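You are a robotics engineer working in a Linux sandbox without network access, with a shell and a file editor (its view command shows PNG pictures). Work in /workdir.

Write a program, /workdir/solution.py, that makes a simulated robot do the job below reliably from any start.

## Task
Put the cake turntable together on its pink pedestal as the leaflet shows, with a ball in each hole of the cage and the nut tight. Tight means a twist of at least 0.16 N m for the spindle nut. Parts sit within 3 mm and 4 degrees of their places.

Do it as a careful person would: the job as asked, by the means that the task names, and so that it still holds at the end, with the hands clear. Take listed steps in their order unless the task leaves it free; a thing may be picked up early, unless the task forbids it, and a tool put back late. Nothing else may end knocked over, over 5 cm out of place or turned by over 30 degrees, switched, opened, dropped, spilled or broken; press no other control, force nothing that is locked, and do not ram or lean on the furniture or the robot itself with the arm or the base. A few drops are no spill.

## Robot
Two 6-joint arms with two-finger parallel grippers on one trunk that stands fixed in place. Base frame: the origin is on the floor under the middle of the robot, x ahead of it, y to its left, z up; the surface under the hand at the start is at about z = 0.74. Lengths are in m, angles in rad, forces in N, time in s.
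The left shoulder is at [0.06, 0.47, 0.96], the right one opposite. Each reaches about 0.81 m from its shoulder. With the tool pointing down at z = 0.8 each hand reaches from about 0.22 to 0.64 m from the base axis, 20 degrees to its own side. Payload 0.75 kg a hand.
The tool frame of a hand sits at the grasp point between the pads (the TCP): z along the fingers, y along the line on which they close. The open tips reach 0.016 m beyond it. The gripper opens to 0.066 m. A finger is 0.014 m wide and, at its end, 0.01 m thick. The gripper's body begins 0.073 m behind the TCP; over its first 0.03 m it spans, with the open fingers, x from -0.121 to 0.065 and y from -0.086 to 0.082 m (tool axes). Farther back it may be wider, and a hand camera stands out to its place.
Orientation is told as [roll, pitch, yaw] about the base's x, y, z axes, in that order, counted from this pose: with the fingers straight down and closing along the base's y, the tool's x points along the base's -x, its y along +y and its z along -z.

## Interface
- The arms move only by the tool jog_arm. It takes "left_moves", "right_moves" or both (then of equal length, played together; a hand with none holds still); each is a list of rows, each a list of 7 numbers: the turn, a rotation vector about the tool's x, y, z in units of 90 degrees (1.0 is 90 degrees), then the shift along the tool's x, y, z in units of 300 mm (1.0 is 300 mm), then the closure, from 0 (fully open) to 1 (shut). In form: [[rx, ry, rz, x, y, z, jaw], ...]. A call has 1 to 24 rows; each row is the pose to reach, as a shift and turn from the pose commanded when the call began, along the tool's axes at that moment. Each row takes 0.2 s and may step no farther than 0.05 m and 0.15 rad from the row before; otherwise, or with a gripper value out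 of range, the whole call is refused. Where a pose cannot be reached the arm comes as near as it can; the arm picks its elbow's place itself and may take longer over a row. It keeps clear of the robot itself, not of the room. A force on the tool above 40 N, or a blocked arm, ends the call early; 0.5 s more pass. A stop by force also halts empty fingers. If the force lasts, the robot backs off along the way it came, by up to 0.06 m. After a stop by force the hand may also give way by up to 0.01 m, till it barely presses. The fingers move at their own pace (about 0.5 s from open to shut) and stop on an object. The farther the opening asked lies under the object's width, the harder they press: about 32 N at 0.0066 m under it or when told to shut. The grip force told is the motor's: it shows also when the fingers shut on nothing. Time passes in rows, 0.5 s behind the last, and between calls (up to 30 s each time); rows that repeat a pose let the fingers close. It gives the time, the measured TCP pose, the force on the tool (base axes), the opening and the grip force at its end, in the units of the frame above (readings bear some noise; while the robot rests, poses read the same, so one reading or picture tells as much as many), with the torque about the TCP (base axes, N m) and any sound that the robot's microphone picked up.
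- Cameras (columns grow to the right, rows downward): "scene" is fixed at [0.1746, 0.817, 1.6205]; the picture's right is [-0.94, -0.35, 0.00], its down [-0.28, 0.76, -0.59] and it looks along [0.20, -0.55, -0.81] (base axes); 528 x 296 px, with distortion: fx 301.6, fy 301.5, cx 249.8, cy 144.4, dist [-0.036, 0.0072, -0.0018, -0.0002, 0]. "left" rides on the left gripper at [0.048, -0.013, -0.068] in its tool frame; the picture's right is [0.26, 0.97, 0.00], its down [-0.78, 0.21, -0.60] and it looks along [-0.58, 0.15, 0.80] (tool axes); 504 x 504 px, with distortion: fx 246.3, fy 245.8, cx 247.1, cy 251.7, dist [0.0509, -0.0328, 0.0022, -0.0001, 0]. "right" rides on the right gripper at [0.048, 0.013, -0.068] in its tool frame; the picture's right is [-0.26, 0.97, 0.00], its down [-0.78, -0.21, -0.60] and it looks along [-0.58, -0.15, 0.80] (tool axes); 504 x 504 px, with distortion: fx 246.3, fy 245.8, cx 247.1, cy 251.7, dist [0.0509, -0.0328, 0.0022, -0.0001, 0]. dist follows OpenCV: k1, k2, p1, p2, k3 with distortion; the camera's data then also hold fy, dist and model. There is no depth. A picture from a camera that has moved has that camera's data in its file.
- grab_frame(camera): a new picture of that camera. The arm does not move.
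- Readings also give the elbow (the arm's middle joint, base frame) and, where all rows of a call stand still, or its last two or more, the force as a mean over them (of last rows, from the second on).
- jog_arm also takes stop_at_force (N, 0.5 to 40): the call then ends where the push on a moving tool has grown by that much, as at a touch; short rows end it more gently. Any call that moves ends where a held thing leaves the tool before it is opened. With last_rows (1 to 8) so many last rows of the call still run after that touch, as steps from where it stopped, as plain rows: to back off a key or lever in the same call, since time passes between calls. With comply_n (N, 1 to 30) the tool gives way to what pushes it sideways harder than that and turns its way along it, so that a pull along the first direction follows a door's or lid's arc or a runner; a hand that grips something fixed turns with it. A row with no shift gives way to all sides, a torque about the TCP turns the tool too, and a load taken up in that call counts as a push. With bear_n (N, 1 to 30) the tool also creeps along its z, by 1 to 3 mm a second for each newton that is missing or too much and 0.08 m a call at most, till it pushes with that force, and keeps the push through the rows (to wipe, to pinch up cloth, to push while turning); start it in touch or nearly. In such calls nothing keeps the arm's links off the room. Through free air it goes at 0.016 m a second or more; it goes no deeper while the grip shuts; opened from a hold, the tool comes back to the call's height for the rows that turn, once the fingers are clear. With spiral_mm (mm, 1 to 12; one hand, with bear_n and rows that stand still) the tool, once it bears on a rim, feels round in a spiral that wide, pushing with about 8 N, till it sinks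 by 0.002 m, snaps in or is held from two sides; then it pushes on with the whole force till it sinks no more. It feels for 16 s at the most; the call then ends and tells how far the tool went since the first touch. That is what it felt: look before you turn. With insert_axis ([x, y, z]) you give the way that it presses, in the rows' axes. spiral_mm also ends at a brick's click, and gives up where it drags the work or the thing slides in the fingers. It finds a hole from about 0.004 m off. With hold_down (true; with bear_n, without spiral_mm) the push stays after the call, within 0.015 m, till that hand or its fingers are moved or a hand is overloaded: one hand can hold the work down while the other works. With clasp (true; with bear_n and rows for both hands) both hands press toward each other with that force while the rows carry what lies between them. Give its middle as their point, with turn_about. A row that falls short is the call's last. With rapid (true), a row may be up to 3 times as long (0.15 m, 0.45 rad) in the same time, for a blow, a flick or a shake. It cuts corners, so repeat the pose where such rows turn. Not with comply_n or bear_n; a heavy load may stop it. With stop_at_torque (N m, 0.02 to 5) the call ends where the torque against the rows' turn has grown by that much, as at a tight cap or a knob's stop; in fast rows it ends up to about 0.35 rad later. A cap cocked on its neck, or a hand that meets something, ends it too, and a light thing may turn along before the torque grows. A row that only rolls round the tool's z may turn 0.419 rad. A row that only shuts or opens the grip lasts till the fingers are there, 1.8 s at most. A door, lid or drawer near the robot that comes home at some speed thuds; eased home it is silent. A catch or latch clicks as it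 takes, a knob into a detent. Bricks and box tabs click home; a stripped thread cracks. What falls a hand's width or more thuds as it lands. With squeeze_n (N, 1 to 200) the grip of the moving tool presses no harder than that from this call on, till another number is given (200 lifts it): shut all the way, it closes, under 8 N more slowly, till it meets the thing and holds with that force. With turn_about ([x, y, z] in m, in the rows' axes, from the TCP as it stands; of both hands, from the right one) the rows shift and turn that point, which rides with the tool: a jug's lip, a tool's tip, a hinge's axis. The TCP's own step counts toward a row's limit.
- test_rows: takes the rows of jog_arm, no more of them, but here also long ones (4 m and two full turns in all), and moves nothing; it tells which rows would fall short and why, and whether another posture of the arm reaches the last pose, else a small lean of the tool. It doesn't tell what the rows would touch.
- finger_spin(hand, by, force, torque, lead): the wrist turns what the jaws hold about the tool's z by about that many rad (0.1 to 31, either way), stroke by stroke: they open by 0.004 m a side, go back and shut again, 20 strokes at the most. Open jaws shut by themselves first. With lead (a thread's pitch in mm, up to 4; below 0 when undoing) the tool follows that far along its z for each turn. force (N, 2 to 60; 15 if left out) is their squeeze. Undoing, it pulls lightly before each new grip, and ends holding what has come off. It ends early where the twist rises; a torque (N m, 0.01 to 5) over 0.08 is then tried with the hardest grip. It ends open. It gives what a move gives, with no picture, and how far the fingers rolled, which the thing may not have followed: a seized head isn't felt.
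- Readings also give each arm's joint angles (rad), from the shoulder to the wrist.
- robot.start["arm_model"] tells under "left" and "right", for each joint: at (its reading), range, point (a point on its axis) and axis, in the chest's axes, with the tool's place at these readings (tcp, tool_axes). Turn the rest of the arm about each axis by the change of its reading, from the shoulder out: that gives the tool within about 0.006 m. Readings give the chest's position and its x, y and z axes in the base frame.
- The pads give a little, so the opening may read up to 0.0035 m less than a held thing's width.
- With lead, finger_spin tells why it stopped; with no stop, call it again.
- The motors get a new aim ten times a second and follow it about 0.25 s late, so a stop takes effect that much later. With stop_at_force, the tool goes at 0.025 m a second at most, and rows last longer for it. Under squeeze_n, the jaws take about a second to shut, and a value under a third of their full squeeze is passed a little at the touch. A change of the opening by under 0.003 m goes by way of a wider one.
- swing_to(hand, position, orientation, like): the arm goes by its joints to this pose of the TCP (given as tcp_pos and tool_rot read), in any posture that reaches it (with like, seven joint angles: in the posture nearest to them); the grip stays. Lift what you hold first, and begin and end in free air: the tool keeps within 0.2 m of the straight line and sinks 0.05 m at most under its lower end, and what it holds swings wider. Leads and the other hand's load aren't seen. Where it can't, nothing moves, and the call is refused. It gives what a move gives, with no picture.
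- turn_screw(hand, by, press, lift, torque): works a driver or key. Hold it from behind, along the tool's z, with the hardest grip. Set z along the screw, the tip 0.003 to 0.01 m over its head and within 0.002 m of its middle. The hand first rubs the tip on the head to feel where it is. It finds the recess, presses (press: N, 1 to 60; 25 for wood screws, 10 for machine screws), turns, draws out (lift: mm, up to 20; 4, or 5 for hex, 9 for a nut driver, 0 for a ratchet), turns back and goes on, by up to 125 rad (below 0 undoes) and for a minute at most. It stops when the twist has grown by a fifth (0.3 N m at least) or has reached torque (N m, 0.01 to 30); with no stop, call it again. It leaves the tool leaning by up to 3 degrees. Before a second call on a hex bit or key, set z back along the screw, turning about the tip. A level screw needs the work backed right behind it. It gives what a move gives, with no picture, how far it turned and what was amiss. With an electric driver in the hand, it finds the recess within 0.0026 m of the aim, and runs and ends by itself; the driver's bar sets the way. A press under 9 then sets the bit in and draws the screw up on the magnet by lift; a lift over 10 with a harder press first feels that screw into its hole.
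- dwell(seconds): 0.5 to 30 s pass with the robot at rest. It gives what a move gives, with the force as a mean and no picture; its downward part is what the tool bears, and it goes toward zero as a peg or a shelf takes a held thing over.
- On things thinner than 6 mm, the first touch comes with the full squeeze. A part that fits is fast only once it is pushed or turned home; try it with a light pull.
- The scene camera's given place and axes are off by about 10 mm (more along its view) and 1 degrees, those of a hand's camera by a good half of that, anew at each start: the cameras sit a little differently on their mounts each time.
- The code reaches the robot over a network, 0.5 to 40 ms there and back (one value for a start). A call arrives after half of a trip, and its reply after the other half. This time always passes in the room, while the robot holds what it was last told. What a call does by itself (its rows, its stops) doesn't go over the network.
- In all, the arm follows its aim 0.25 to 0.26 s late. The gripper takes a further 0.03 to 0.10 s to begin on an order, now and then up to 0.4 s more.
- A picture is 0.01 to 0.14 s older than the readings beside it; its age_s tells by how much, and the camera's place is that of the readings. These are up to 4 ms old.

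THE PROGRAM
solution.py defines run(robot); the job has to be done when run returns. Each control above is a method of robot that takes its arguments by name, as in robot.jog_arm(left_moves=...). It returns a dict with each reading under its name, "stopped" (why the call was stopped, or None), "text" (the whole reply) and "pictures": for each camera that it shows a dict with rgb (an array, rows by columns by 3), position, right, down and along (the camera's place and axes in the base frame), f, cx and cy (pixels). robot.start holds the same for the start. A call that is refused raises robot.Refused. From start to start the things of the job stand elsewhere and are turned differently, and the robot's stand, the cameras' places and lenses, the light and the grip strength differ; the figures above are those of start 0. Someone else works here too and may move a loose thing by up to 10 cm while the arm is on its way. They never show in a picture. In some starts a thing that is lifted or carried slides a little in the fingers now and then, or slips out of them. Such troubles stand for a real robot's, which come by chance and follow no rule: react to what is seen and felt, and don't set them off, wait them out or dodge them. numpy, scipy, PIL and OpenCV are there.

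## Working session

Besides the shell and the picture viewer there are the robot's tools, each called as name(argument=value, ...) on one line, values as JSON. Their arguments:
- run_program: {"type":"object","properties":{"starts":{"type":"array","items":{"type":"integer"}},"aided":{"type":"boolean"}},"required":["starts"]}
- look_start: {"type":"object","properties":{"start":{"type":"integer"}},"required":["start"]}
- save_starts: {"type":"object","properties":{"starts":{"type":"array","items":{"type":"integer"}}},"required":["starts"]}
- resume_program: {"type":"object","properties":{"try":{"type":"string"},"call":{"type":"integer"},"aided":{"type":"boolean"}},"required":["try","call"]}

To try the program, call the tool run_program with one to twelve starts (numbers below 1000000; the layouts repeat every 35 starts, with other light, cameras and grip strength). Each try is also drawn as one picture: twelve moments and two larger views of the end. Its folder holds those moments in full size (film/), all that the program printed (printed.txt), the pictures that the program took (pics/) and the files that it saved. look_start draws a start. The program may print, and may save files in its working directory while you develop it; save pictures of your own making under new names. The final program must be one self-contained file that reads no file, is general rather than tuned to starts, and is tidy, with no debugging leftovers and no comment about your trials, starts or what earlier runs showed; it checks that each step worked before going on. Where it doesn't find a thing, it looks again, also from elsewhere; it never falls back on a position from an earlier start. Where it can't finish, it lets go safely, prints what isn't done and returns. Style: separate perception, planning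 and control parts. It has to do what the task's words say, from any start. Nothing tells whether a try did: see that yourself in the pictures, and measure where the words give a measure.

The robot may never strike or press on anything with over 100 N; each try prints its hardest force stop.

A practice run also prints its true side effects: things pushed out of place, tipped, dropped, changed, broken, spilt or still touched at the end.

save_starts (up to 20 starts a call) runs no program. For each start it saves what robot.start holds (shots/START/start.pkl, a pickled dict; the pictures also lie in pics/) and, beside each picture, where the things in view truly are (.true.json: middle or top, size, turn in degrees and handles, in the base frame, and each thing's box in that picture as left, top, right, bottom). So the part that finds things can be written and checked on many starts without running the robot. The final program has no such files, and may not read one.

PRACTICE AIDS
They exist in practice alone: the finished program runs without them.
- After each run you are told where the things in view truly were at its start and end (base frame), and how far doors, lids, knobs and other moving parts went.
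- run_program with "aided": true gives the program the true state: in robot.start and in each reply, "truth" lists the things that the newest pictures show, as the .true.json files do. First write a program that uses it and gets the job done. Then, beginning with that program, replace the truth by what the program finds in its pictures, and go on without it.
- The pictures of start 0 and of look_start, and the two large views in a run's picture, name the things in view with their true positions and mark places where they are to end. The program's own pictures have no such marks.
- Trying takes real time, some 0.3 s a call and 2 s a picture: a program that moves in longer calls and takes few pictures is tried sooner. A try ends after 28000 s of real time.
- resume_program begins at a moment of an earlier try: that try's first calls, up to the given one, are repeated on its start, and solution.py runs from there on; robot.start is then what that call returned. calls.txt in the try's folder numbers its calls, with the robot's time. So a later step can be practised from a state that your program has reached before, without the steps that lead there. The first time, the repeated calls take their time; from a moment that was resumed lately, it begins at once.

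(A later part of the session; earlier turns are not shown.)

```bash
cd /workdir; cat src/a_geometry.py src/d_control.py
```

```text
"""Puts the cake turntable together: bush, cage, six balls, disc, nut and platter, in that order.

The joint readings are some degrees off, so each arm is first calibrated with its own camera. Every
part is then found by fitting its outline to the pictures, and is measured again once it is held.

Parts of this file: geometry, perception, planning, control, and the job itself.
Poses are 4 x 4 matrices in the base frame; lengths are in m and angles in rad.
"""
import functools
import itertools
from dataclasses import dataclass

import cv2
import numpy as np
from scipy.optimize import least_squares
from scipy.spatial.transform import Rotation

# ======================================================================================================
# Geometry
# ======================================================================================================

TABLE = 0.740
STAND = np.array([0.168, 0.62, 0.88])  # the front, side and top of the robot's own stand
DOWN = np.diag([-1.0, 1.0, -1.0])
UP = np.array([0.0, 0.0, 1.0])
norm = np.linalg.norm
inv = np.linalg.inv


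class Trouble(Exception):
    """A step could not be done."""


def rot_y(angle):
    c, s = np.cos(angle), np.sin(angle)
    return np.array([[c, 0, s], [0, 1, 0], [-s, 0, c]])


def rot_z(angle):
    c, s = np.cos(angle), np.sin(angle)
    return np.array([[c, -s, 0], [s, c, 0], [0, 0, 1]])


def pose(position=(0, 0, 0), rotation=np.eye(3)):
    matrix = np.eye(4)
    matrix[:3, :3], matrix[:3, 3] = rotation, position
    return matrix


def twist(six):
    """The pose made of a shift and a rotation vector."""
    return pose(six[:3], cv2.Rodrigues(np.array(six[3:6], float))[0])


def untwist(matrix):
    return np.r_[matrix[:3, 3], Rotation.from_matrix(matrix[:3, :3]).as_rotvec()]


def apply(matrix, points):
    return np.asarray(points) @ matrix[:3, :3].T + matrix[:3, 3]


def shifted(matrix, by):
    return pose(matrix[:3, 3] + by, matrix[:3, :3])


def attitude(heading, lean=0.0, roll=0.0):
    """A tool that points down, leaned toward the heading and then rolled about its own axis."""
    return rot_z(heading) @ rot_y(-lean) @ DOWN @ rot_z(roll)


def unit(vectors):
    return vectors / (norm(vectors, axis=-1, keepdims=True) + 1e-12)


def compass(count, first=0.0):
    """Level unit vectors, evenly spread."""
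    angles = first + np.arange(count) * 2 * np.pi / count
    return np.c_[np.cos(angles), np.sin(angles), np.zeros(count)]


class Kinematics:
    """One arm's chain, and how far its true joint angles lie from the ones it reports."""

    UPPER, FORE, HAND = np.array([0.0595, 0.0, 0.3]), 0.3, 0.1997
    LOW = np.array([-2.9, -1.7, 0.5, -2.9, 0.15, -2.9])
    HIGH = np.array([2.9, 1.17, 3.0, 2.9, 2.1, 2.9])

    def __init__(self, shoulder, sign):
        self.shoulder, self.sign = np.array(shoulder, float), sign
        self.errors = np.zeros(12)  # six joint offsets, three kinds of give, a shift of the shoulder

    def forward(self, joints):
        rotation = rot_z(self.sign * joints[0]) @ rot_y(joints[1])
        elbow = self.shoulder + rotation @ self.UPPER
        rotation = rotation @ rot_y(joints[2])
        wrist = elbow + self.FORE * rotation[:, 2]
        rotation = rotation @ rot_z(self.sign * joints[3]) @ rot_y(joints[4]) @ rot_z(self.sign * joints[5])
        return pose(wrist + self.HAND * rotation[:, 2], rotation)

    def inverse(self, tool):
        """Joint angles with the elbow up and the wrist bent forward, or None beyond the reach."""
        wrist = tool[:3, 3] - self.HAND * tool[:3, 2] - self.shoulder
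        upper, crank = norm(self.UPPER), np.arctan2(self.UPPER[0], self.UPPER[2])
        cosine = (wrist @ wrist - upper ** 2 - self.FORE ** 2) / (2 * upper * self.FORE)
        if abs(cosine) > 1:
            return None
        bend, waist = np.arccos(cosine), np.arctan2(wrist[1], wrist[0])
        lift = np.arctan2(norm(wrist[:2]), wrist[2]) - np.arctan2(self.FORE * np.sin(bend), upper + self.FORE * cosine)
        rest = (rot_z(waist) @ rot_y(lift + bend)).T @ tool[:3, :3]
        return np.array([self.sign * waist, lift - crank, bend + crank, self.sign * np.arctan2(rest[1, 2], rest[0, 2]),
                         np.arccos(np.clip(rest[2, 2], -1, 1)), self.sign * np.arctan2(rest[2, 1], -rest[2, 0])])

    @staticmethod
    def levers(joints):
        """How strongly the arm's own weight bears on each joint."""
        fore, (sin_roll, sin_bend), (cos_roll, cos_bend) = joints[1] + joints[2], np.sin(joints[3:5]), np.cos(joints[3:5])
        return np.array([0, np.sin(joints[1] + 0.2) + np.sin(fore), np.sin(fore), -np.sin(fore) * sin_bend * sin_roll,
                         np.sin(fore) * cos_bend + np.cos(fore) * sin_bend * cos_roll, 0])

    def slip(self, joints, errors):
        """True minus reported angles: an offset of each joint, and some give under the weight."""
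        return errors[:6] + errors[[6, 6, 7, 8, 8, 8]] * self.levers(joints)

    def true_pose(self, joints, errors=None):
        errors = self.errors if errors is None else errors
        return shifted(self.forward(joints + self.slip(joints, errors)), errors[9:12])

    def joints_for(self, tool):
        """The reported angles at which the tool truly stands at this pose, or None."""
        true = self.inverse(shifted(tool, -self.errors[9:]))
        if true is None:
            return None
        return true - self.slip(true - self.slip(true, self.errors), self.errors)

    def reaches(self, tool):
        joints = self.joints_for(tool)
        return joints is not None and (joints > self.LOW).all() and (joints < self.HIGH).all()

    def heading_to(self, point):
        return np.arctan2(point[1] - self.shoulder[1], point[0] - self.shoulder[0])

    def between(self, first, last, share):
        """Joint angles part of the way along a straight line of the tool."""
        joints = first + share * (last - first)
        place = (1 - share) * self.forward(first)[:3, 3] + share * self.forward(last)[:3, 3]
        straight = self.inverse(pose(place, self.forward(joints)[:3, :3]))
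        return joints if straight is None else straight


# ======================================================================================================
# Control
# ======================================================================================================

class Arm:
    """Moves one arm to true poses in spite of its soft, sticking joints."""

    SAG = np.array([0, 0.0125, 0.007, 0.015, 0.007, 0])  # how far each joint hangs under its aim, per lever
    PLAY = np.array([0.002, 0.013, 0.007, 0.003, 0.006, 0.003])  # how far each joint trails by friction
    ROLL_STIFFNESS = 7.5  # N m per rad

    def __init__(self, robot, hand):
        self.robot, self.hand = robot, hand
        model = robot.start["arm_model"][hand]
        self.chain = Kinematics(np.add(robot.start["chest position"], model["point"][1]), model["axis"][0][2])
        self.jaw, self.trim, self.side, self.anchored = 0.0, np.zeros(6), np.zeros(6), False
        self.read(robot.start)
        self.goal = self.aim = self.joints
        self.camera = Camera(robot.start["pictures"][hand], self.chain, self.joints)

    def read(self, reply):
        self.reply = reply
        self.joints = np.delete(reply[self.hand + "_joint angles"], 2)
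        self.width = reply[self.hand + "_width"]

    @property
    def tool(self):
        return self.chain.true_pose(self.joints)

    def aim_for(self, joints):
        return joints - self.SAG * self.chain.levers(joints) + self.PLAY * self.side - self.trim

    def anchor(self):
        """Rows count from the motors' aim, so this gives them an aim that is known outright."""
        self.goal, self.side = self.joints, np.zeros(6)
        aim = self.chain.forward(self.aim_for(self.joints + [0, -0.02, 0.02, 0, 0, 0]))
        angles = Rotation.from_matrix(aim[:3, :3] @ DOWN).as_euler("xyz")
        self.read(self.robot.swing_to(hand=self.hand, position=aim[:3, 3].tolist(), orientation=angles.tolist(),
                                      like=list(self.reply[self.hand + "_joint angles"])))
        self.goal, self.aim, self.anchored = self.joints, self.chain.inverse(aim), True

    def follow(self, path, **options):
        """Runs through joint angles."""
        for first in range(0, len(path), 24):
            origin, rows = inv(self.chain.forward(self.aim)), []
            lead = self.aim - self.goal
            for joints in path[first:first + 24]:
                self.side = np.clip(self.side + (joints - self.goal) / 0.001, -1, 1)
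                lead += np.clip(0.6 * (self.aim_for(joints) - joints - lead), -0.012, 0.012)
                self.goal, self.aim = joints, joints + lead
                step = untwist(origin @ self.chain.forward(self.aim))
                rows.append([*map(float, step[3:] / (np.pi / 2)), *map(float, step[:3] / 0.3), self.jaw])
            self.jog(rows, **options)

    def jog(self, rows, **options):
        """Sends the rows. If the arm stops short, they count from where it stands from then on."""
        self.read(self.robot.jog_arm(**{self.hand + "_moves": rows}, **options))
        reasons = [text for key, text in self.reply.items() if text and (key == "stopped" or "out of reach" in key)]
        if reasons:
            self.goal, self.aim, self.anchored = self.joints, self.joints + self.aim - self.goal, False
            raise Trouble(f"the {self.hand} arm stopped short ({reasons[0]})")

    def line(self, first, last, pace):
        """Joint angles of the rows along a straight line; it starts and ends slowly."""
        way = untwist(inv(self.chain.forward(first)) @ self.chain.forward(last))
        turn = max(norm(way[3:]), 0.8 * abs(last - first)[3:].sum())
        count = int(np.ceil(max(norm(way[:3]) / pace, turn / min(0.095, 6 * pace)))) + 2
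        steps = np.minimum(1, np.minimum(np.arange(1, count + 1) / 2, np.arange(count, 0, -1) ** 2 / 6))
        return [self.chain.between(first, last, share) for share in np.cumsum(steps) / steps.sum()]

    def move(self, *tools, pace=0.03):
        """Goes through the poses along straight lines, at about this distance a row."""
        path = [self.goal]
        for tool in tools:
            joints = self.chain.joints_for(tool)
            if joints is None:
                raise Trouble(f"the {self.hand} hand does not reach there")
            path += self.line(path[-1], joints, pace)
        self.follow(path[1:])

    def learn(self):
        """Makes up from now on for what the joints fall short of; only for use in free air."""
        miss = self.joints - self.goal
        self.trim = self.trim + 0.65 * miss * (abs(miss) > 0.0007)

    def set_opening(self, width):
        self.jaw = float(np.clip(1 - width / OPEN, 0, 1))
        self.jog([[0, 0, 0, 0, 0, 0, self.jaw]] * 4)

    def close_on(self, shape):
        """Shuts the fingers, and opens them again unless they stop at the part's width."""
        self.set_opening(0)
        if not -0.0045 < self.width - GRIPS[shape].width < 0.0008:
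            self.set_opening(GRIPS[shape].opening)
            raise Trouble(f"the fingers did not close on the {shape.name}")

    def roll(self, angle):
        """Turns the last joint alone to an angle."""
        turn = angle - self.goal[5]
        shares = np.linspace(0, 1, int(abs(turn) / 0.4) + 2)[1:]
        self.goal, self.aim = (joints + turn * np.eye(6)[5] for joints in (self.goal, self.aim))
        self.jog([[0, 0, float(self.chain.sign * turn * share / (np.pi / 2)), 0, 0, 0, self.jaw] for share in shares])

    def nudge(self, by):
        """Shifts the motors' aim and changes nothing else."""
        before = self.chain.forward(self.aim)
        aim = self.chain.inverse(shifted(before, by))
        self.goal, self.aim = self.goal + aim - self.aim, aim
        self.jog([[0, 0, 0, *map(float, by @ before[:3, :3] / 0.3), self.jaw]] * 2)

    @property
    def wind_up(self):
        """The twist with which the last joint strains toward smaller angles, its own friction included."""
        return self.ROLL_STIFFNESS * (self.joints[5] - self.aim[5])

    def look(self):
        return Picture(self.camera, self.robot.grab_frame(camera=self.hand)["pictures"][self.hand], self.width)

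    def above(self, tool):
        """How far the hand stands above a pose."""
        return self.tool[2, 3] - tool[2, 3]

    def lower(self, tool, heights, free=True):
        """Sinks in stages to these heights above the pose; False as soon as something holds it up.

        The joints keep their direction on the way down, so the hand runs far more truly than it can be
        shifted. In free air each stage makes up for the miss of the one before."""
        for height in heights:
            way = abs(self.above(tool) - height)
            self.move(shifted(tool, height * UP), pace=np.clip(way / 3, 0.002, 0.008))
            if self.above(tool) - height > (0.0075 if free else 0.0055):
                return False
            if free:
                self.learn()
        return True

    def settle(self, tool, heights, tolerance):
        """Sinks to the pose, and again from a little higher while the joints stick too far off it."""
        for attempt in range(6):
            if not self.lower(tool, heights):
                return False
            miss = (self.tool[:3, 3] - tool[:3, 3] - heights[-1] * UP) / tolerance
            if norm(miss) < 1 + 0.15 * attempt:
                break
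            self.move(shifted(tool, (heights[-1] + 0.016) * UP), pace=0.008)
            heights = [heights[-1] + 0.006, heights[-1]]
        return True


@dataclass
class Load:
    """A part in a hand, and its pose in the tool's frame."""
    arm: Arm
    thing: Thing
    held: np.ndarray
    way: list  # the hand's way to the part and on into free air
    trail: list  # the poses through which it has been carried since

    def blocker(self):
        return Thing(self.thing.shape, self.arm.tool @ self.held)


class Hands:
    """Moves both hands about the room, looks with them, and takes and leaves parts."""

    STANDS = {"left": [(0.38, 0.6, 0.2, -0.1), (0.55, 0.52, 0, 0), (0.38, 0.35, -0.2, -0.15),
                       (0.53, 0.25, -0.3, 0.1), (0.38, 0.1, -0.5, -0.1)],
              "right": [(0.38, -0.28, 0, -0.15), (0.55, -0.28, 0, 0), (0.5, -0.1, 0.5, 0.2), (0.36, -0.06, 0.4, -0.1)]}

    def __init__(self, robot, room):
        self.left, self.right = self.arms = [Arm(robot, hand) for hand in ("left", "right")]
        self.room, self.load, self.last_seen, self.searches = room, None, {}, 0

    # ---- moving about

    def go(self, arm, tool):
        points, pace, trail = [BODY, finger_points(arm.width)], 0.03, []
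        if self.load and self.load.arm is arm:
            points.append(apply(self.load.held, surface_points(self.load.thing.shape)))
            pace, trail = 0.02 if self.load.thing.shape is PLATTER else pace, self.load.trail
        arm.trim = np.zeros(6)
        way = route(arm.chain, arm.tool, within_reach(arm.chain, tool), np.vstack(points), self.room.things)
< truncated lines 333-417 >
... grip.height + 0.015
        self.travel(arm, shifted(tool, (clear + 0.03) * UP))
        for heights, tolerance in (([clear], 0.01), ([clear / 3, 0], 0.0022)):
            before = thing.place
            if not self.room.refit(thing, arm.look()):
                self.miss(thing)
            tool = thing.place @ inv(before) @ tool if thing.lying else shifted(tool, thing.spot - before[:3, 3])
            if not arm.settle(tool, heights, tolerance):
                raise Trouble(f"the fingers met something beside the {thing.shape.name}")
        return tool

    def take(self, arm, thing, tool):
        tool = self.reach_round(arm, thing, tool)
        held = inv(arm.tool) @ thing.place
        held = thing.shape.turned_over(held) if held[2, 2] > 0 else held
        arm.close_on(thing.shape)
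        self.room.things.remove(thing)
        over = within_reach(arm.chain, shifted(tool, 0.04 * UP))
        self.load = Load(arm, thing, shifted(held, [0, -held[1, 3], 0]), [over, tool, over], [])
        arm.move(over, pace=0.012)

    def slide_pedestal(self, spot):
        """Draws the bare pedestal over the table by its spindle."""
        arm, pedestal = self.left, self.room.built_in(PEDESTAL)
        _, tool = best_grasp(arm.chain, PEDESTAL, pedestal.spot, self.room.besides(pedestal))
        if tool is None:
            raise Trouble("the hand cannot take the pedestal by its spindle")
        tool = self.reach_round(arm, pedestal, tool)
        arm.close_on(PEDESTAL)
        start = arm.tool
        arm.move(shifted(tool, (spot - pedestal.spot) * [1, 1, 0]), pace=0.003)
        arm.move(arm.tool, pace=0.003)
        self.room.move_stack(pedestal.spot + (arm.tool - start)[:3, 3] * [1, 1, 0])
        arm.set_opening(GRIPS[PEDESTAL].opening)
        self.rise(arm, 0.08)
        self.check_stack(arm.look())

    def let_go(self, place, opening, fitted):
        arm, thing = self.load.arm, self.load.thing
        self.load, thing.place, thing.fitted = None, place, fitted
        self.room.things.append(thing)
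        arm.set_opening(opening)

    def leave(self, spot, fitted):
        """Lets the load go where it stands, and draws the hand up."""
        arm = self.load.arm
        self.let_go(pose(spot), GRIPS[self.load.thing.shape].opening, fitted)
        self.rise(arm, 0.045)

    def put_back(self):
        """Returns the load to where it was taken, by the way that it came."""
        arm, thing, (away, *way) = self.load.arm, self.load.thing, self.load.way
        arm.move(*self.load.trail[::-1], way[-1], pace=0.02)
        self.load.trail = []
        arm.move(*way[-2::-1], pace=0.005)
        self.let_go(thing.place, GRIPS[thing.shape].opening if thing.shape in GRIPS else OPEN, False)
        arm.move(away, pace=0.008)

    def fetch(self, shape, spot, arms=None, leans=LEANS):
        """Gets a part into the hand that can best bring it to the spot, by way of a relay if need be."""
        if self.load and self.load.thing.shape is not shape:
            self.put_back()
        for _ in range(3):
            if self.load:
                return self.load.arm
            thing = self.locate(shape)
            cost, tool, arm = min(((*best_transfer(arm.chain, thing, spot, self.room.things, leans), arm)
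                                   for arm in arms or self.arms), key=lambda plan: plan[0])
            relay = self.plan_relay(thing, spot, leans) if cost > 0.6 else None
            if relay and relay[0] < cost:
                self.take(relay[1], thing, relay[2])
                self.set_down(relay[3])
            elif np.isfinite(cost):
                if shape is DISC:
                    self.preview(arm, inv(tool) @ thing.place, spot)
                self.take(arm, thing, tool)
            elif any(norm(platter.spot - thing.spot) < 0.15 for platter in self.room.loose(PLATTER)):
                self.set_platter_aside()
        if not self.load:
            raise Trouble(f"no hand can bring the {shape.name}")
        return self.load.arm

    def preview(self, arm, held, spot):
        """Measures the turntable from the very posture in which a wide load will later hide it."""
        _, tool = best_placing(arm.chain, held, spot, GRIPS[DISC], self.room.things)
        if tool is not None:
            self.check_stack(self.view(arm, shifted(tool, 0.06 * UP)))

    def plan_relay(self, thing, spot, leans):
        """The cost, the arm, its grasp and the spot for first setting a part down within easier reach."""
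        others, taker, options = self.room.besides(thing), self.nearest_arm(spot), []
        giver = min(self.arms, key=lambda arm: best_grasp(arm.chain, thing.shape, thing.spot, others)[0])
        for middle in relay_spots(thing, giver.chain, taker.chain, self.room.things):
            first, tool = best_transfer(giver.chain, thing, middle, self.room.things)
            second, _ = best_transfer(taker.chain, Thing(thing.shape, pose(middle)), spot, others, leans)
            options.append((0.5 + 0.3 * first + second, giver, tool, middle))
        return min(options, key=lambda option: option[0], default=None)

    def placing(self, spot, rotation=None):
        """The tool's pose that stands the load on the spot, turned as little as may be from a given one."""
        chain, shape, held = self.load.arm.chain, self.load.thing.shape, self.load.held
        if rotation is None:
            cost, tool = (best_grasp(chain, BALL, spot, self.room.things) if shape is BALL else
                          best_placing(chain, held, spot, GRIPS[shape], self.room.things))
            if not np.isfinite(cost):
                raise Trouble(f"the {self.load.arm.hand} hand cannot stand the {shape.name} there")
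            rotation = tool[:3, :3]
        if shape in (BALL, NUT):
            middle = shape.height / 2 * UP
            return pose(spot + middle - rotation @ apply(held, middle), rotation)
        turned = rotation @ held[:3, :3]
        return pose(spot, rot_z(np.arctan2(turned[1, 0], turned[0, 0]))) @ inv(held)

    def set_down(self, spot):
        arm, tool = self.load.arm, self.placing(spot)
        self.travel(arm, shifted(tool, 0.035 * UP))
        self.check_load()
        tool = self.placing(spot, tool[:3, :3])
        arm.lower(tool, [0.012, 0.004])
        arm.lower(tool, [-0.001], free=False)
        self.leave(spot, False)

    def drop_in(self, index):
        """Lets the held ball go in the mouth of a pocket; the fingertips stay above the cage."""
        arm, room = self.load.arm, self.room
        tool = self.placing(room.pocket(index) + 0.0062 * UP)
        picture = self.view_with_load(shifted(tool, 0.04 * UP))
        if not room.inspect_cage(picture, [self.load.blocker()]):
            self.check_stack(picture)
        if room.filled[index]:
            raise Trouble("the pocket holds a ball already")
        tool = self.placing(room.pocket(index) + 0.0062 * UP, tool[:3, :3])
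        if not arm.settle(tool, [0.015, 0.005, 0], 0.0025):
            raise Trouble("the hand met something over the cage")
        self.leave(room.pocket(index), True)
        room.filled[index] = True

    def view_with_load(self, tool):
        self.travel(self.load.arm, tool)
        return self.check_load()

    def thread_on(self, rest, entry, rotation=None):
        """Lowers the load over the spindle to its seat; entry is the height at which the fit gets close."""
        arm, room, name = self.load.arm, self.room, self.load.thing.shape.name
        tool = self.placing(room.on_axis(rest), rotation)
        self.check_stack(self.view_with_load(shifted(tool, (THREAD_TOP - rest + 0.03) * UP)))
        tool = self.placing(room.on_axis(rest), tool[:3, :3])
        arm.lower(tool, [THREAD_TOP - rest + 0.012])
        for nudge in (0 * UP, 0 * UP, *0.001 * compass(4), *0.002 * compass(4, 0.8)):
            self.check_stack(self.check_load())
            tool = self.placing(room.on_axis(rest) + nudge, tool[:3, :3])
            depths = [*np.arange(entry - rest - 0.005, 0.002, -0.006), -0.0015]
            if arm.settle(tool, [THREAD_TOP - rest + 0.005, entry - rest + 0.002], np.array([0.001, 0.001, 0.003])):
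                arm.lower(tool, depths, free=False)
                if arm.above(tool) < min(0.01, 0.55 * (entry - rest)):
                    return
            arm.move(shifted(tool, (THREAD_TOP - rest + 0.014) * UP), pace=0.008)
        raise Trouble(f"the {name} does not go on the spindle")

    # ---- the nut

    def screw_down(self, nut):
        """Turns the nut stroke by stroke till it stands the twist."""
        arm, room, opening = self.left, self.room, GRIPS[NUT].opening
        rotation = nut_attitude(arm.chain, nut.spot, -STROKE)
        arm.jaw = 1 - opening / OPEN
        self.check_stack(self.view(arm, shifted(grasp_pose(NUT, nut.spot, rotation), 0.025 * UP)))
        arm.settle(grasp_pose(NUT, nut.spot, rotation), [0.014, 0.006, 0.002], 0.002)
        for _ in range(12):
            self.check_stack(arm.look())
            self.wind_back(arm, grasp_pose(NUT, nut.spot, rotation))
            arm.close_on(NUT)
            tight = self.stroke(arm)
            arm.set_opening(opening)
            nut.place[2, 3] = max(room.on_axis(NUT_SEAT)[2], nut.spot[2] - PITCH * STROKE / np.pi)
            if tight:
                return self.rise(arm, 0.035)
        raise Trouble("the nut does not get tight")

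    @staticmethod
    def wind_back(arm, tool):
        """Rolls the open hand back and centres it on the nut; rolling shakes the joints loose, so they follow."""
        for attempt in range(5):
            arm.nudge(np.clip(0.8 * (tool[:3, 3] - arm.tool[:3, 3]), -0.004, 0.004))
            if attempt:
                arm.roll(0)
            arm.roll(STROKE)
            if norm((tool[:3, 3] - arm.tool[:3, 3]) / [0.001, 0.001, 0.0025]) < 1 + 0.2 * attempt:
                break

    @staticmethod
    def stroke(arm):
        """Turns the held nut in steps that shrink as it resists, pressing the pedestal down; True once it is tight."""
        arm.nudge(-0.005 * UP)
        firm = 0
        while arm.goal[5] > 0.01 - STROKE and arm.wind_up < TIGHT and firm < 8:
            arm.roll(max(-STROKE, arm.goal[5] - min(0.27, (TIGHT + 0.05 - arm.wind_up) / 1.2)))
            firm += arm.wind_up > 0.8 * TIGHT
        tight = arm.wind_up >= TIGHT or firm == 8
        arm.roll(arm.joints[5])
        arm.nudge(0.004 * UP)
        return tight

    # ---- the platter

    def take_platter(self, to_stand=False):
        """Pinches the rim from the side and lifts the platter; returns the side, dip and depth of the pinch."""
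        arm, room = self.left, self.room
        platter = self.locate(PLATTER)
        if not room.refit(platter, self.view(arm, viewpoint(arm.chain, platter.spot + 0.039 * UP)), 0.004):
            self.miss(platter)
        gap = SKIRT if to_stand else SKIRT + platter.spot[2] - floor_at(platter.spot, room.things)
        others, hub = room.besides(platter), room.on_axis(HUB_TOP)
        side, bearing, dip, depth = best_rim_grasp(arm.chain, platter.spot, hub, gap, others)
        back, *_ = rim_way(platter.spot, bearing, dip, depth, others)
        arm.jaw = 0.0
        self.travel(arm, shifted(back, 0.03 * UP))
        arm.lower(back, [0.01, 0])
        found = fit(PLATTER_SIDE, platter.place, [arm.look()], [0.003, 0.003, 0.003, 0.02, 0.02, 1e-4], WIDE)
        if found.share < 0.35:
            self.miss(platter)
        spot = apply(found.place, rot_z(bearing) @ RIM) - rot_z(bearing) @ RIM
        back, tool, *lift = way = rim_way(spot, bearing, dip, depth, others)
        arm.move(tool @ pose([0, 0, -depth - 0.004]), pace=0.006)
        arm.learn()
        arm.move(tool, pace=0.006)
        arm.set_opening(0)
        if arm.width < 0.008:
            arm.set_opening(OPEN)
            arm.move(back, pace=0.008)
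            raise Trouble("the fingers did not close on the platter")
        room.things, self.load = others, Load(arm, platter, hanging(depth), way, [])
        arm.move(*lift, pace=0.006)
        self.check_load()
        arm.move(platter_hold(self.load.held, np.r_[spot[:2], hub[2]], -0.04, bearing, others), pace=0.012)
        return side, dip, depth

    def set_platter_aside(self):
        """Stands the platter somewhere else, and returns the spot that it has covered."""
        pinch, arm = self.take_platter(to_stand=True), self.left
        origin = self.load.thing.spot
        spot, way = parking(arm.chain, origin, *pinch, self.room.things)
        self.travel(arm, way[-1])
        self.load = Load(arm, Thing(PLATTER, pose(spot)), self.load.held, way, [])
        self.put_back()
        return origin

    def lay_platter(self):
        """Lowers the platter's socket over the disc's hub, lets go and draws the hand out sideways."""
        arm, room, depth = self.left, self.room, HUB_TOP - PLATTER_SEAT
        side = -np.sign(arm.joints[3])
        cost, bearing = best_platter_placing(arm.chain, self.load.held, room.on_axis(HUB_TOP), side, room.things)
        if not np.isfinite(cost):
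            raise Trouble("there is no room to lay the platter on")

        def hold(engaged):
            return platter_hold(self.load.held, room.on_axis(HUB_TOP), engaged, bearing, room.things)

        self.check_stack(self.view_with_load(hold(-0.04)))
        arm.lower(hold(-0.024), [0.006, 0])
        self.check_stack(self.check_load())
        if not arm.settle(hold(-0.004), [0.012, 0.004, 0], np.array([0.0015, 0.0015, 0.004])):
            raise Trouble("the platter met something over the hub")
        self.check_load()
        for engaged in (0.004, 0.01, depth):
            arm.move(hold(engaged), pace=0.003)
        self.check_load()
        if norm(self.load.blocker().spot - room.on_axis(PLATTER_SEAT)) > 0.012:
            raise Trouble("the platter does not go over the hub")
        level, out = platter_release(self.load.held, room.on_axis(HUB_TOP), bearing)
        arm.move(level, pace=0.004)
        self.let_go(pose(room.on_axis(PLATTER_SEAT)), 0.038, True)
        arm.move(out, pace=0.008)
        self.rise(arm, 0.06)

    # ---- after a trouble

    def recover(self, regrasp=False):
        """Gets both hands into free air, and notes a part that has left the fingers."""
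        load = self.load
        if load and load.arm.width < 0.006:
            self.last_seen[load.thing.shape], self.load = load.blocker().spot, None
        for arm in self.arms:
            if arm.jaw == 1 and not self.load:
                arm.set_opening(GRIPS[NUT].opening)
            if arm.tool[2, 3] < 0.9:
                self.rise(arm, 0.04)
            if not arm.anchored:
                arm.anchor()
        if self.load and (regrasp or PEDESTAL in self.last_seen):
            self.put_back()
        if PEDESTAL in self.last_seen:
            self.room.find_stack(self.look_round(self.last_seen.pop(PEDESTAL)))
```

```bash
cd /workdir; sed -n 180,275p src/d_control.py; cat src/e_job.py
```

```text
        if self.load and self.load.arm is arm:
            points.append(apply(self.load.held, surface_points(self.load.thing.shape)))
            pace, trail = 0.02 if self.load.thing.shape is PLATTER else pace, self.load.trail
        arm.trim = np.zeros(6)
        way = route(arm.chain, arm.tool, within_reach(arm.chain, tool), np.vstack(points), self.room.things)
        trail += [arm.tool, way[0]]
        arm.move(*way, pace=pace)
        trail += way[1:]

    def park(self, arm):
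        rest = pose([0.32, -arm.chain.sign * 0.5, 0.97], attitude(0))
        if norm(arm.tool[:3, 3] - rest[:3, 3]) > 0.03:
            self.go(arm, rest)

    def travel(self, arm, tool):
        """Takes the hand and its load through free air to a pose, the other hand out of the way."""
        other = self.right if arm is self.left else self.left
        if other.chain.sign * (tool[1, 3] - other.tool[1, 3]) < 0.36:
            self.park(other)
        self.go(arm, tool)

    def rise(self, arm, height):
        arm.trim = np.zeros(6)
        arm.move(within_reach(arm.chain, shifted(arm.chain.true_pose(arm.goal), height * UP)), pace=0.012)

    # ---- looking

    def view(self, arm, tool):
        self.travel(arm, tool)
        return arm.look()

    def sweep(self, arm, turn=0.0):
        """Pictures of the arm's half of the table, from well above everything on it."""
        return [self.view(arm, pose([x, y, 0.98], attitude(heading + turn, lean)))
                for x, y, heading, lean in self.STANDS[arm.hand]]

    def nearest_arm(self, spot):
        return min(self.arms, key=lambda arm: norm(arm.chain.shoulder - spot))

    def look_round(self, spot, turns=(-1.2, 0, 1.2), arm=None):
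        """Pictures of a spot from above and from several sides."""
        arm = arm or self.nearest_arm(spot)
        tools = [viewpoint(arm.chain, np.r_[spot[:2], 0.78], turn, 0.15 * abs(turn)) for turn in turns]
        return [self.view(arm, tool) for tool in tools if tool is not None and tool[2, 3] > 0.91 and tool[0, 3] < 0.58]

    def locate(self, shape):
        """A loose part of this kind.

        If none is known it is sought where one was last seen, then everywhere, and at last under the platter."""
        room, spot = self.room, self.last_seen.pop(shape, None)
        if spot is not None:
            room.find(shape, self.look_round(spot), (spot, 0.16), fallen=True)
        if not room.loose(shape):
            self.searches += 1
            turn = (0.0, -0.6, 0.6)[self.searches % 3]
            room.find(shape, self.sweep(self.left, turn) + self.sweep(self.right, turn), fallen=True)
        if not room.loose(shape) and self.searches == 2 and room.loose(PLATTER):
            spot = self.set_platter_aside()
            room.find(shape, self.look_round(spot), (spot, 0.16), fallen=True)
        if not room.loose(shape):
            raise Trouble(f"no {shape.name} can be found")
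        self.searches = 0
        return min(room.loose(shape), key=lambda thing: norm(thing.spot - room.on_axis(0)))

    def miss(self, thing):
        """Notes that a thing is not where it should be, so that it will be sought."""
        if thing.shape is not PEDESTAL:
            self.room.things = self.room.besides(thing)
            self.room.false_spots.append(thing.spot)
        self.last_seen[thing.shape] = thing.spot
        raise Trouble(f"the {thing.shape.name} is not where it was")

    def check_stack(self, picture):
        if not self.room.refit_stack(picture, [self.load.blocker()] if self.load else []):
            self.miss(self.room.built_in(PEDESTAL))

    def check_load(self):
        """Looks how the part sits in the fingers now, and returns the picture."""
        picture = self.load.arm.look()
        held = fit_held(self.load.thing.shape, self.load.held, picture)
        self.load.held = self.load.held if held is None else held
        return picture

    # ---- taking and leaving parts

    def reach_round(self, arm, thing, tool):
        """Brings the open fingers down round a thing, measuring it on the way; returns the corrected grasp."""
        grip = GRIPS[thing.shape]
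        arm.jaw = 1 - grip.opening / OPEN
        clear = thing.shape.height - grip.height + 0.015
        self.travel(arm, shifted(tool, (clear + 0.03) * UP))
        for heights, tolerance in (([clear], 0.01), ([clear / 3, 0], 0.0022)):
            before = thing.place
            if not self.room.refit(thing, arm.look()):
                self.miss(thing)
            tool = thing.place @ inv(before) @ tool if thing.lying else shifted(tool, thing.spot - before[:3, 3])


# ======================================================================================================
# The job
# ======================================================================================================

class Job:
    """The leaflet's steps. Each one checks its result, and can be begun again after a trouble."""

    ATTEMPTS = 8
    CLOSE_LOOKS = {"left": ((PEDESTAL, (-1.2, 0, 1.3)), (CAGE, (0,)), (PLATTER, (0.8,))),
                   "right": ((CAGE, (1.2, 0, -1.3)), (DISC, (0.5,)), (PEDESTAL, (0,)))}

    def __init__(self, robot):
        self.room = Room()
        self.hands = Hands(robot, self.room)

    def steps(self):
        return [("finding the parts", self.survey), ("bringing the pedestal within reach", self.ready_pedestal),
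                ("the bush", self.fit_bush), ("the cage", self.fit_cage),
                *[(f"ball {number}", self.add_ball) for number in range(1, len(POCKETS) + 1)],
                ("a ball in each hole", self.complete_cage), ("the disc", self.fit_disc),
                ("starting the nut", self.start_nut), ("tightening the nut", self.tighten_nut),
                ("the platter", self.fit_platter)]

    def persist(self, step):
        """Tries a step till it has worked; False if it never does."""
        for attempt in range(self.ATTEMPTS):
            try:
                if attempt:
                    self.hands.recover(regrasp=attempt > 1)
                step()
                return True
            except Exception as trouble:  # whatever goes wrong, the hands must still end empty and clear
                print(f"Trouble: {trouble}.")
        return False

    def survey(self):
        """Looks the table over, and calibrates both arms on the large parts that they see."""
        hands, room, pictures = self.hands, self.room, []
        for arm in hands.arms:
            arm.anchor()
        for arm in hands.arms:
            swept = hands.sweep(arm)
            arm.camera.balance([picture.raw for picture in swept])
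            calibrate_mount(arm.camera, swept)
            room.note_landmarks(swept)
            pictures += swept
            for shape, turns in self.CLOSE_LOOKS[arm.hand]:
                spot = room.sighted(shape)
                close = [] if spot is None else hands.look_round(spot, turns, arm)
                room.note_landmarks(close)
                pictures += close
        if room.sighted(PEDESTAL) is None:
            raise Trouble("the pedestal cannot be found")
        room.furnish([arm.camera for arm in hands.arms], pictures)

    def ready_pedestal(self):
        pedestal = self.room.built_in(PEDESTAL)
        spot = nearer_spot(self.hands.left.chain, pedestal.spot, self.room.besides(pedestal))
        if spot is not None:
            self.hands.slide_pedestal(spot)

    def confirm(self, shape, height, picture, tolerance=0.004):
        """Checks in the picture that a part sits on its seat; if not, it counts as loose again."""
        room, thing = self.room, self.room.built_in(shape)
        if not room.refit(thing, picture, 0.005):
            self.hands.miss(thing)
        off = thing.spot - room.on_axis(height)
        if max(norm(off[:2]), off[2]) > tolerance or thing.place[2, 2] < np.cos(0.08):
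            thing.fitted = False
            raise Trouble(f"the {shape.name} is not on its seat")
        thing.place = pose(room.on_axis(height))

    def fit_part(self, shape, rest, entry):
        if not self.room.built_in(shape):
            arm = self.hands.fetch(shape, self.room.on_axis(rest))
            self.hands.thread_on(rest, entry)
            self.hands.leave(self.room.on_axis(rest), True)
            picture = arm.look()
            self.hands.check_stack(picture)
            self.confirm(shape, rest, picture)

    def fit_bush(self):
        self.fit_part(BUSH, RACE, THREAD_TOP)

    def fit_cage(self):
        self.fit_part(CAGE, RACE, SHOULDER)

    def fit_disc(self):
        self.fit_part(DISC, DISC_SEAT, SHOULDER)

    def count_balls(self):
        arm = self.hands.nearest_arm(self.room.on_axis(0))
        picture = self.hands.view(arm, viewpoint(arm.chain, self.room.on_axis(RACE), distance=0.15))
        if not self.room.inspect_cage(picture):
            self.hands.check_stack(picture)
            raise Trouble("the cage's holes do not show")
        return sum(self.room.filled)

    def add_ball(self):
        hands, room = self.hands, self.room
        if not any(room.filled) and not hands.load:
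            self.count_balls()
        if not all(room.filled):
            index = room.filled.index(False)
            arm = hands.fetch(BALL, room.pocket(index) + 0.0062 * UP)
            hands.drop_in(index)
            before = sum(room.filled)
            room.inspect_cage(arm.look())
            if sum(room.filled) < before:
                hands.last_seen[BALL] = room.pocket(index)
                raise Trouble("the ball did not stay in its hole")

    def complete_cage(self):
        if self.hands.load or self.count_balls() < len(POCKETS):
            self.add_ball()
            if self.count_balls() < len(POCKETS):
                raise Trouble("a hole of the cage is still empty")

    def start_nut(self):
        hands, room, arm = self.hands, self.room, self.hands.left
        if not room.built_in(NUT):
            hands.fetch(NUT, room.on_axis(NUT_START), [arm], [0.0])
            hands.thread_on(NUT_START, THREAD_TOP, nut_attitude(arm.chain, room.on_axis(NUT_START), STROKE))
            try:
                hands.stroke(arm)
            finally:
                hands.leave(room.on_axis(NUT_START - PITCH), True)
            picture = arm.look()
            hands.check_stack(picture)
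            self.confirm(NUT, NUT_START - PITCH, picture)

    def tighten_nut(self):
        self.start_nut()
        nut = self.room.built_in(NUT)
        self.hands.screw_down(nut)
        nut.place = pose(self.room.on_axis(NUT_SEAT))
        picture = self.hands.left.look()
        self.hands.check_stack(picture)
        if not self.room.refit(nut, picture, 0.003) or norm(nut.spot - self.room.on_axis(NUT_SEAT)) > 0.003:
            raise Trouble("the nut is not down on the bush")

    def fit_platter(self):
        hands, room, arm = self.hands, self.room, self.hands.left
        if not room.built_in(PLATTER):
            if not hands.load:
                hands.take_platter()
            hands.lay_platter()
        picture = hands.view(arm, viewpoint(arm.chain, room.on_axis(PLATTER_SEAT + PLATTER.height)))
        self.confirm(PLATTER, PLATTER_SEAT, picture, 0.009)

    def withdraw(self):
        self.hands.recover(regrasp=True)
        for arm in self.hands.arms:
            self.hands.park(arm)


def run(robot):
    job = Job(robot)
    steps = job.steps()
    while steps and job.persist(steps[0][1]):
        steps.pop(0)
    job.persist(job.withdraw)
    print("Not done: " + ", ".join(name for name, _ in steps) + "." if steps else "The turntable is together.")
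```

```bash
cd /workdir; cat src/c_planning.py
```

```text
# ======================================================================================================
# Planning
# ======================================================================================================

@dataclass
class Grip:
    """How a part is taken from above: which point of its axis goes to which point between the fingers."""
    height: float
    between: tuple
    ground: float  # the face under the fingertips
    width: float
    opening: float


GRIPS = {
    PEDESTAL: Grip(0.068, (0.003, 0, FINGER_TIP), RACE, 0.010, 0.036),
    BUSH: Grip(0.022, (0.003, 0, FINGER_TIP), 0.0, 0.018, 0.040),
    CAGE: Grip(0.0095, (0.003, 0, FINGER_TIP), CAGE_PLATE, 0.0295, 0.048),
    BALL: Grip(0.0095, (0.0005, 0, 0.0085), 0.0, 0.019, 0.034),
    DISC: Grip(0.008, (0.003, 0, FINGER_TIP), 0.0053, 0.040, 0.058),
    NUT: Grip(0.003, (0, 0, FINGER_TIP), 0.0, 0.028, 0.044),
}
LEANS = (0.0, 0.08, 0.16, 0.24, 0.32, 0.4, 0.48, 0.56, 0.64, 0.72, 0.8)
SLIDES = (0.0, -0.0035, 0.0035)  # a ball beside a tray's rim is taken off the middle of the pads
OPEN = 0.066
STROKE, TIGHT = 2.7, 0.33  # the wrist's roll to either side, and the twist that it must come to on the nut
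SIDEWAYS = np.array([[0.0, 0, 1], [1, 0, 0], [0, 1, 0]])  # a level tool that points along x and closes up and down


@functools.lru_cache(64)
def finger_points(width):
    return np.array([[x, side * (width / 2 + y), FINGER_TIP - back]
                     for side in (1, -1) for back in (0, 0.01, 0.022, 0.036, 0.052, 0.07)
                     for x in np.linspace(min(-0.008, FINGER_BACK - 0.35 * back), FINGER_FRONT + 0.21 * back, 3)
                     for y in (0.095 * back, max(0.01, 0.003 + 0.42 * back))])


def body_points():
    rail = itertools.product((-0.035, 0, 0.035), np.linspace(-0.086, 0.086, 9), (-0.073, -0.103))
    cameras = itertools.product((-0.121, -0.09, -0.06, 0.05, 0.065), (-0.035, -0.012, 0.012, 0.035), (-0.066, -0.1, -0.13))
    wrist = [radius * way + back * UP for way in compass(8) for radius, back in ((0.045, -0.14), (0.045, -0.2), (0.022, -0.24))]
    return np.array([*rail, *cameras, *wrist])


BODY = body_points()


def surface_points(shape):
    return np.array([radius * way + height * UP for radius, bottom, top in shape.bodies
                     for height in (bottom, top) for way in compass(8 + int(radius * 300))])


def clearance(points, things):
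    """The least distance from the points to any of the things."""
    middle = points.mean(0)
    reach = norm(points - middle, axis=1).max() + 0.28
    return min([thing.distance(points).min() for thing in things if norm(thing.spot - middle) < reach], default=1.0)


def from_stand(points):
    return (np.c_[points[:, 0], abs(points[:, 1:])] - STAND).max(1).min()


def headroom(points, things):
    """How far the points are from the things, the table and the robot's stand."""
    return min(clearance(points, things), points[:, 2].min() - TABLE, from_stand(points))


def grasp_pose(shape, spot, rotation):
    """The tool's pose for taking a part that stands at the spot."""
    grip = GRIPS[shape]
    tool = pose(spot + grip.height * UP - rotation @ grip.between, rotation)
    lowest = apply(tool, finger_points(grip.opening))[:, 2].min()
    return shifted(tool, max(0, spot[2] + grip.ground + 0.0015 - lowest) * UP)


def stance_cost(chain, tool, grip, things, limit=np.inf):
    """How poor a pose is for fine work with a straight way up from it; infinite if unusable or over the limit."""
    if not chain.reaches(tool):
        return np.inf
    joints = chain.joints_for(tool)
    strain = 2 * max(0, 0.55 - joints[4]) + 4 * max(0, 0.9 - joints[2]) + 0.03 * joints[5] ** 2 + 0.1 * joints[3] ** 2
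    if strain > limit or not chain.reaches(shifted(tool, 0.016 * UP)):
        return np.inf
    housing = headroom(apply(tool, BODY), things)
    fingers = clearance(apply(tool, np.r_[finger_points(grip.opening), finger_points(grip.width)]), things)
    if fingers < -0.004 or housing < 0.002:
        return np.inf
    crowding = max(0, 1 - fingers / 0.008) ** 2 + max(0, 1 - housing / 0.025) ** 2
    return crowding + strain + (not chain.reaches(shifted(tool, 0.05 * UP)))


def lean_cost(lean):
    return 2.5 * lean ** 2 + 0.3 * lean


def best_grasp(chain, shape, spot, things, leans=LEANS, slides=(0.0,)):
    """The cost and pose of the best way to close the fingers round a part at the spot."""
    best = (np.inf, None)
    for lean, slide, turn in itertools.product(leans, slides, np.arange(-10, 11) * np.pi / 12):
        cost = lean_cost(lean) + 30 * abs(slide)
        if cost < best[0]:
            rotation = attitude(chain.heading_to(spot) + turn, lean)
            tool = grasp_pose(shape, spot + slide * rotation[:, 0] * [1, 1, 0], rotation)
            cost += stance_cost(chain, tool, GRIPS[shape], things, best[0] - cost)
            best = (cost, tool) if cost < best[0] else best
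    return best


def best_placing(chain, held, spot, grip, things):
    """The cost and tool pose for standing a round part upright on a spot; held is its pose in the hand."""
    tools = [pose(spot, rot_z(turn)) @ inv(held) for turn in np.arange(36) * np.pi / 18]
    return min(((stance_cost(chain, tool, grip, things), tool) for tool in tools), key=lambda option: option[0])


def best_righting(chain, thing, spot, things):
    """The cost and grasp for a bush on its side: leaned along it, so that the opposite lean stands it up."""
    options, grip = [(np.inf, None)], GRIPS[BUSH]
    for place in (thing.place, BUSH.turned_over(thing.place)):
        heading = np.arctan2(-place[1, 2], -place[0, 2])
        for lean, roll in itertools.product(np.arange(0.35, 0.86, 0.07), (0, np.pi)):
            rotation = attitude(heading, lean, roll)
            tool = pose(apply(place, 0.028 * UP) - rotation @ [0, 0, 0.004], rotation)
            lowest = apply(tool, finger_points(grip.opening))[:, 2].min()
            tool = shifted(tool, (place[2, 3] - BUSH.radius + 0.001 - lowest) * UP)
            cost = stance_cost(chain, tool, grip, things)
            if np.isfinite(cost):
                blind = 2 * (roll > 0 and spot[2] > TABLE + TRAY_RIM)  # the camera would end beneath the hand
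                cost += best_placing(chain, inv(tool) @ place, spot, grip, things)[0] + blind - lean
                options.append((cost, tool))
    return min(options, key=lambda option: option[0])


def best_transfer(chain, thing, spot, things, leans=LEANS):
    """The cost and the grasp with which one arm can take a part and stand it on the spot."""
    others = [other for other in things if other is not thing]
    if thing.lying:
        return best_righting(chain, thing, spot, others)
    if thing.shape is BALL or (thing.shape is NUT and spot[2] > TABLE + RACE):  # these need not arrive quite upright
        slides = SLIDES if thing.shape is BALL else (0.0,)
        cost, tool = best_grasp(chain, thing.shape, thing.spot, others, leans, slides)
        return cost + best_grasp(chain, thing.shape, spot, others)[0], tool
    best = (np.inf, None)
    for lean in leans:
        if lean_cost(lean) > best[0]:
            break
        cost, tool = best_grasp(chain, thing.shape, thing.spot, others, [lean])
        if tool is not None:
            cost += best_placing(chain, inv(tool) @ pose(thing.spot), spot, GRIPS[thing.shape], others)[0]
            best = min(best, (cost, tool), key=lambda option: option[0])
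    return best


def free_spots(shape, things):
    """Level spots among the things, and how much room a part would have on each; it may overhang a tray's rim."""
    spots = np.stack(np.meshgrid(np.arange(0.25, 0.6, 0.01), np.arange(-0.25, 0.8, 0.01), TABLE), -1).reshape(-1, 3)
    ground = [apply(thing.place, [*(TRAY_HALF * corner), 0]) for thing in things if thing.shape is TRAY
              for corner in itertools.product((1, -1), repeat=2)] + [thing.spot for thing in things]
    hull, foot = cv2.convexHull(np.float32(ground)[:, :2].copy()), shape.bodies[0][0]
    rooms = [[cv2.pointPolygonTest(hull, (float(x), float(y)), True) - foot for x, y, _ in spots]]
    rooms += [thing.distance(spots + 0.008 * UP, True) - (foot if thing.shape is TRAY else shape.radius)
              for thing in things]
    spots[:, 2] = [floor_at(spot, things) for spot in spots]
    return spots, np.min(rooms, 0)


def relay_spots(thing, giver, taker, things):
    """Spots where one arm can set a part down for the other, best first."""
    spots, room = free_spots(thing.shape, [other for other in things if other is not thing])
    strain = [np.maximum(norm((spots - chain.shoulder)[:, :2], axis=1) - 0.55, 0) for chain in (giver, taker)]
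    costs = strain[0] + 2 * strain[1] + 2 * np.maximum(0.03 - room, 0) + 0.02 * norm(spots - thing.spot, axis=1)
    costs += (0.1 if thing.shape is BALL else 0.02) * (spots[:, 2] == TABLE)
    return [spots[index] for index in np.argsort(costs) if room[index] > 0.005][:40:8]


def nearer_spot(chain, spot, things):
    """Where the pedestal should stand if the arm cannot stand upright over it with a bent elbow; else None."""
    def distance(other):
        return norm((other - chain.shoulder)[:2])

    options = [other for way in (0.02, 0.035) for other in spot + way * compass(24)
               if min(thing.distance(other + 0.004 * UP, True) for thing in things) > PEDESTAL.radius + 0.006]
    best = min(options, key=distance, default=spot)
    return best if distance(spot) > max(0.575, distance(best) + 0.01) else None


def nut_attitude(chain, spot, roll):
    """A tool that points down over the spot, as straight as the reach allows, its last joint near the given angle."""
    options = [attitude(chain.heading_to(spot), lean, chain.sign * roll) for lean in np.arange(0, 0.09, 0.01)]
    return next((option for option in options if chain.reaches(grasp_pose(NUT, spot + 0.022 * UP, option))), options[-1])


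def rim_grasp(spot, bearing, dip, depth):
    """The open hand round the platter's rim, the lower finger just under the skirt and in by the depth."""
    rotation = rot_z(bearing) @ rot_y(dip) @ SIDEWAYS
    skirt = spot + rot_z(bearing) @ [RIM[0], 0, SKIRT]
    return pose(skirt - rotation @ [0.003, 0.003 - OPEN / 2, FINGER_TIP - depth], rotation)


def hanging(depth):
    """The pinched platter's pose in the hand: it droops about its skirt till it rests on the lower fingertip."""
    rotation = SIDEWAYS.T @ rot_y(np.arctan2(0.0085, depth))
    return pose([0.003, 0.001, FINGER_TIP - depth - 0.002] - rotation @ RIM, rotation)


def platter_hold(held, peg, engaged, bearing, things):
    """The tool's pose with the socket this far over a peg's top, as level as the gripper's body allows."""
    for tilt in np.arange(0, 0.45, 0.015):
        rotation = rot_z(bearing) @ rot_y(tilt)
        tool = pose(peg - engaged * (rotation[:, 2] if engaged > 0 else UP), rotation) @ inv(held)
        if headroom(apply(tool, BODY), things) > 0.006:
            return tool
    return None


def platter_lift(held, spot, bearing, things):
    """Poses that draw the platter off its post, or up from the tray, with the post's top on the socket's axis."""
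    post = SOCKET_DEPTH if spot[2] > TABLE + 0.015 else 0.0
    first = max(0, TABLE + 0.026 - spot[2])
    return [platter_hold(held, spot + post * UP, post - first - rise, bearing, things) for rise in (0, 0.012, 0.024, 0.045)]


def platter_release(held, hub, bearing):
    """The poses in which the hand lets the seated platter go, and in which it is out from under the skirt."""
    pinch, level = apply(held, RIM), rot_z(bearing) @ rot_y(-0.03) @ SIDEWAYS
    tool = pose(hub + (PLATTER_SEAT - HUB_TOP) * UP + rot_z(bearing) @ RIM - level @ pinch, level)
    return [tool, shifted(tool, rot_z(bearing) @ [pinch[2] - FINGER_TIP - 0.016, 0, 0])]


def sideways_cost(chain, tools, things):
    """How poor a run of sideways poses is; infinite if one of them cannot be used."""
    if any(tool is None or not chain.reaches(tool) for tool in tools):
        return np.inf
    bodies, joints = [apply(tool, BODY) for tool in tools], np.array([chain.joints_for(tool) for tool in tools])
    guard = min(from_stand(apply(chain.forward(angles), BODY)) for angles in joints)  # the robot goes by its readings
    if min(guard, *(headroom(body, things) for body in bodies)) < 0.004:
        return np.inf
    strain = np.maximum(0.5 - np.minimum(joints - chain.LOW, chain.HIGH - joints), 0).max(0).sum()
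    raised = [thing for thing in things if thing.shape is not TRAY]
    return strain + max(0, 1 - min(guard, *(clearance(body, raised) for body in bodies)) / 0.04) ** 2


def best_platter_placing(chain, held, hub, side, things):
    """The cost and bearing for lowering the platter on the hub, the hand coming from the given side."""
    options = []
    for bearing in chain.heading_to(hub) + side * np.arange(0.3, 2.0, 0.1):
        tools = [platter_hold(held, hub, engaged, bearing, things) for engaged in (-0.04, HUB_TOP - PLATTER_SEAT)]
        if tools[1] is not None:
            tilt = np.arccos(min(1, (tools[1] @ held)[2, 2]))
            options.append((sideways_cost(chain, tools + platter_release(held, hub, bearing), things) + 3 * tilt, bearing))
    return min(options, default=(np.inf, 0.0))


def rim_way(spot, bearing, dip, depth, things):
    """The hand's way to the platter's rim, and with the platter on into free air."""
    tool = rim_grasp(spot, bearing, dip, depth)
    return [tool @ pose([0, 0, -depth - 0.02]), tool, *platter_lift(hanging(depth), spot, bearing, things)]


def best_rim_way(chain, spot, side, dip, depth, things):
    """The cost and bearing of the best way to the rim of a platter on the spot, from the given side."""
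    options = [(np.inf, 0.0)]
    for bearing in chain.heading_to(spot) + side * np.arange(0.5, 1.9, 0.15):
        tool = rim_grasp(spot, bearing, dip, depth)
        ends = [tool, tool @ pose([0, 0, -depth - 0.02])]
        fingers = min(clearance(apply(end, finger_points(OPEN)), things) for end in ends)
        if fingers > 0.002 and np.isfinite(sideways_cost(chain, ends, things)):
            outlying = max(0, apply(tool, -0.2 * UP)[1] - spot[1] - 0.15)
            way = rim_way(spot, bearing, dip, depth, things)
            options.append((sideways_cost(chain, way, things) + 3 * outlying, bearing))
    return min(options)


def best_rim_grasp(chain, spot, hub, gap, things):
    """The side, bearing, dip and depth of the best pinch on the platter, given the gap under its skirt.

    The deeper the pinch, the less the platter droops."""
    options = []
    for side in (1, -1):
        later, _ = best_platter_placing(chain, hanging(0.025), hub, side, things)
        for dip in np.arange(0.25, 0.62, 0.05):
            depth = min(0.042, (gap - 0.002 - 0.013 * np.cos(dip)) / np.sin(dip))
            cost, bearing = best_rim_way(chain, spot, side, dip, depth, things)
            options.append((later + cost + dip - 30 * depth, side, bearing, dip, depth))
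    cost, *grasp = min(options)
    if not np.isfinite(cost):
        raise Trouble("there is no room to take the platter by its rim")
    return grasp


def parking(chain, origin, side, dip, depth, things):
    """A free spot for the pinched platter, well away from its origin, and the hand's way there."""
    spots, room = free_spots(PLATTER, things)
    costs = 30 * np.maximum(0.02 - room, 0) + 10 * abs(norm(spots - origin, axis=1) - 0.23)
    options = [(*best_rim_way(chain, spots[index], side, dip, depth, things), index)
               for index in [index for index in np.argsort(costs) if room[index] > 0.006][:150:5]]
    cost, bearing, index = min(options, key=lambda option: option[0] + costs[option[2]], default=(np.inf, 0, 0))
    if not np.isfinite(cost):
        raise Trouble("there is no room to set the platter aside")
    return spots[index], rim_way(spots[index], bearing, dip, depth, things)


def within_reach(chain, tool):
    """The pose itself, or the nearest one toward the shoulder that the arm reaches."""
    inward = unit((chain.shoulder - tool[:3, 3]) * [1, 1, 0])
    options = (shifted(tool, way * inward) for way in np.arange(0, 0.2, 0.005))
    return next((option for option in options if chain.reaches(option)), tool)


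def route(chain, start, end, points, things):
    """Poses that lead up, across and down to the end, as low as keeps the points clear of everything."""
    best = (-np.inf, [end])
    for inward, rise in itertools.product((0.0, 0.08, -0.06), (0.0, 0.025, 0.05, 0.08, 0.12)):
        level = max(start[2, 3], end[2, 3]) + rise
        corners = [within_reach(chain, shifted(tool, [-inward, 0, level - tool[2, 3]])) for tool in (start, end)]
        if not all(chain.reaches(corner) for corner in corners):
            continue
        first, last = map(chain.joints_for, corners)
        count = 3 + int(norm(end[:3, 3] - start[:3, 3]) / 0.015 + abs(last - first).max() / 0.12)
        swept = [apply(chain.true_pose(chain.between(first, last, share)), points) for share in np.linspace(0, 1, count)]
        room = min(headroom(cloud, things) for cloud in swept)
        way = [corner for corner, tool in zip(corners, (start, end)) if norm(corner - tool) > 0.003] + [end]
        if room > 0.016:
            return way
        best = max(best, (room, way), key=lambda option: option[0])
    if best[0] < 0:
        raise Trouble("there is no clear way for the hand")
    return best[1]


def viewpoint(chain, target, turn=0.0, lean=0.0, distance=0.17):
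    """A pose in which the tool points at the target from a distance, leaned more if the reach asks it."""
    for more in np.arange(0, 0.7, 0.07):
        rotation = rot_z(chain.heading_to(target)) @ rot_y(-more) @ attitude(turn, lean)
        tool = pose(target - distance * rotation[:, 2], rotation)
        if chain.reaches(tool):
            return tool
    return None
```

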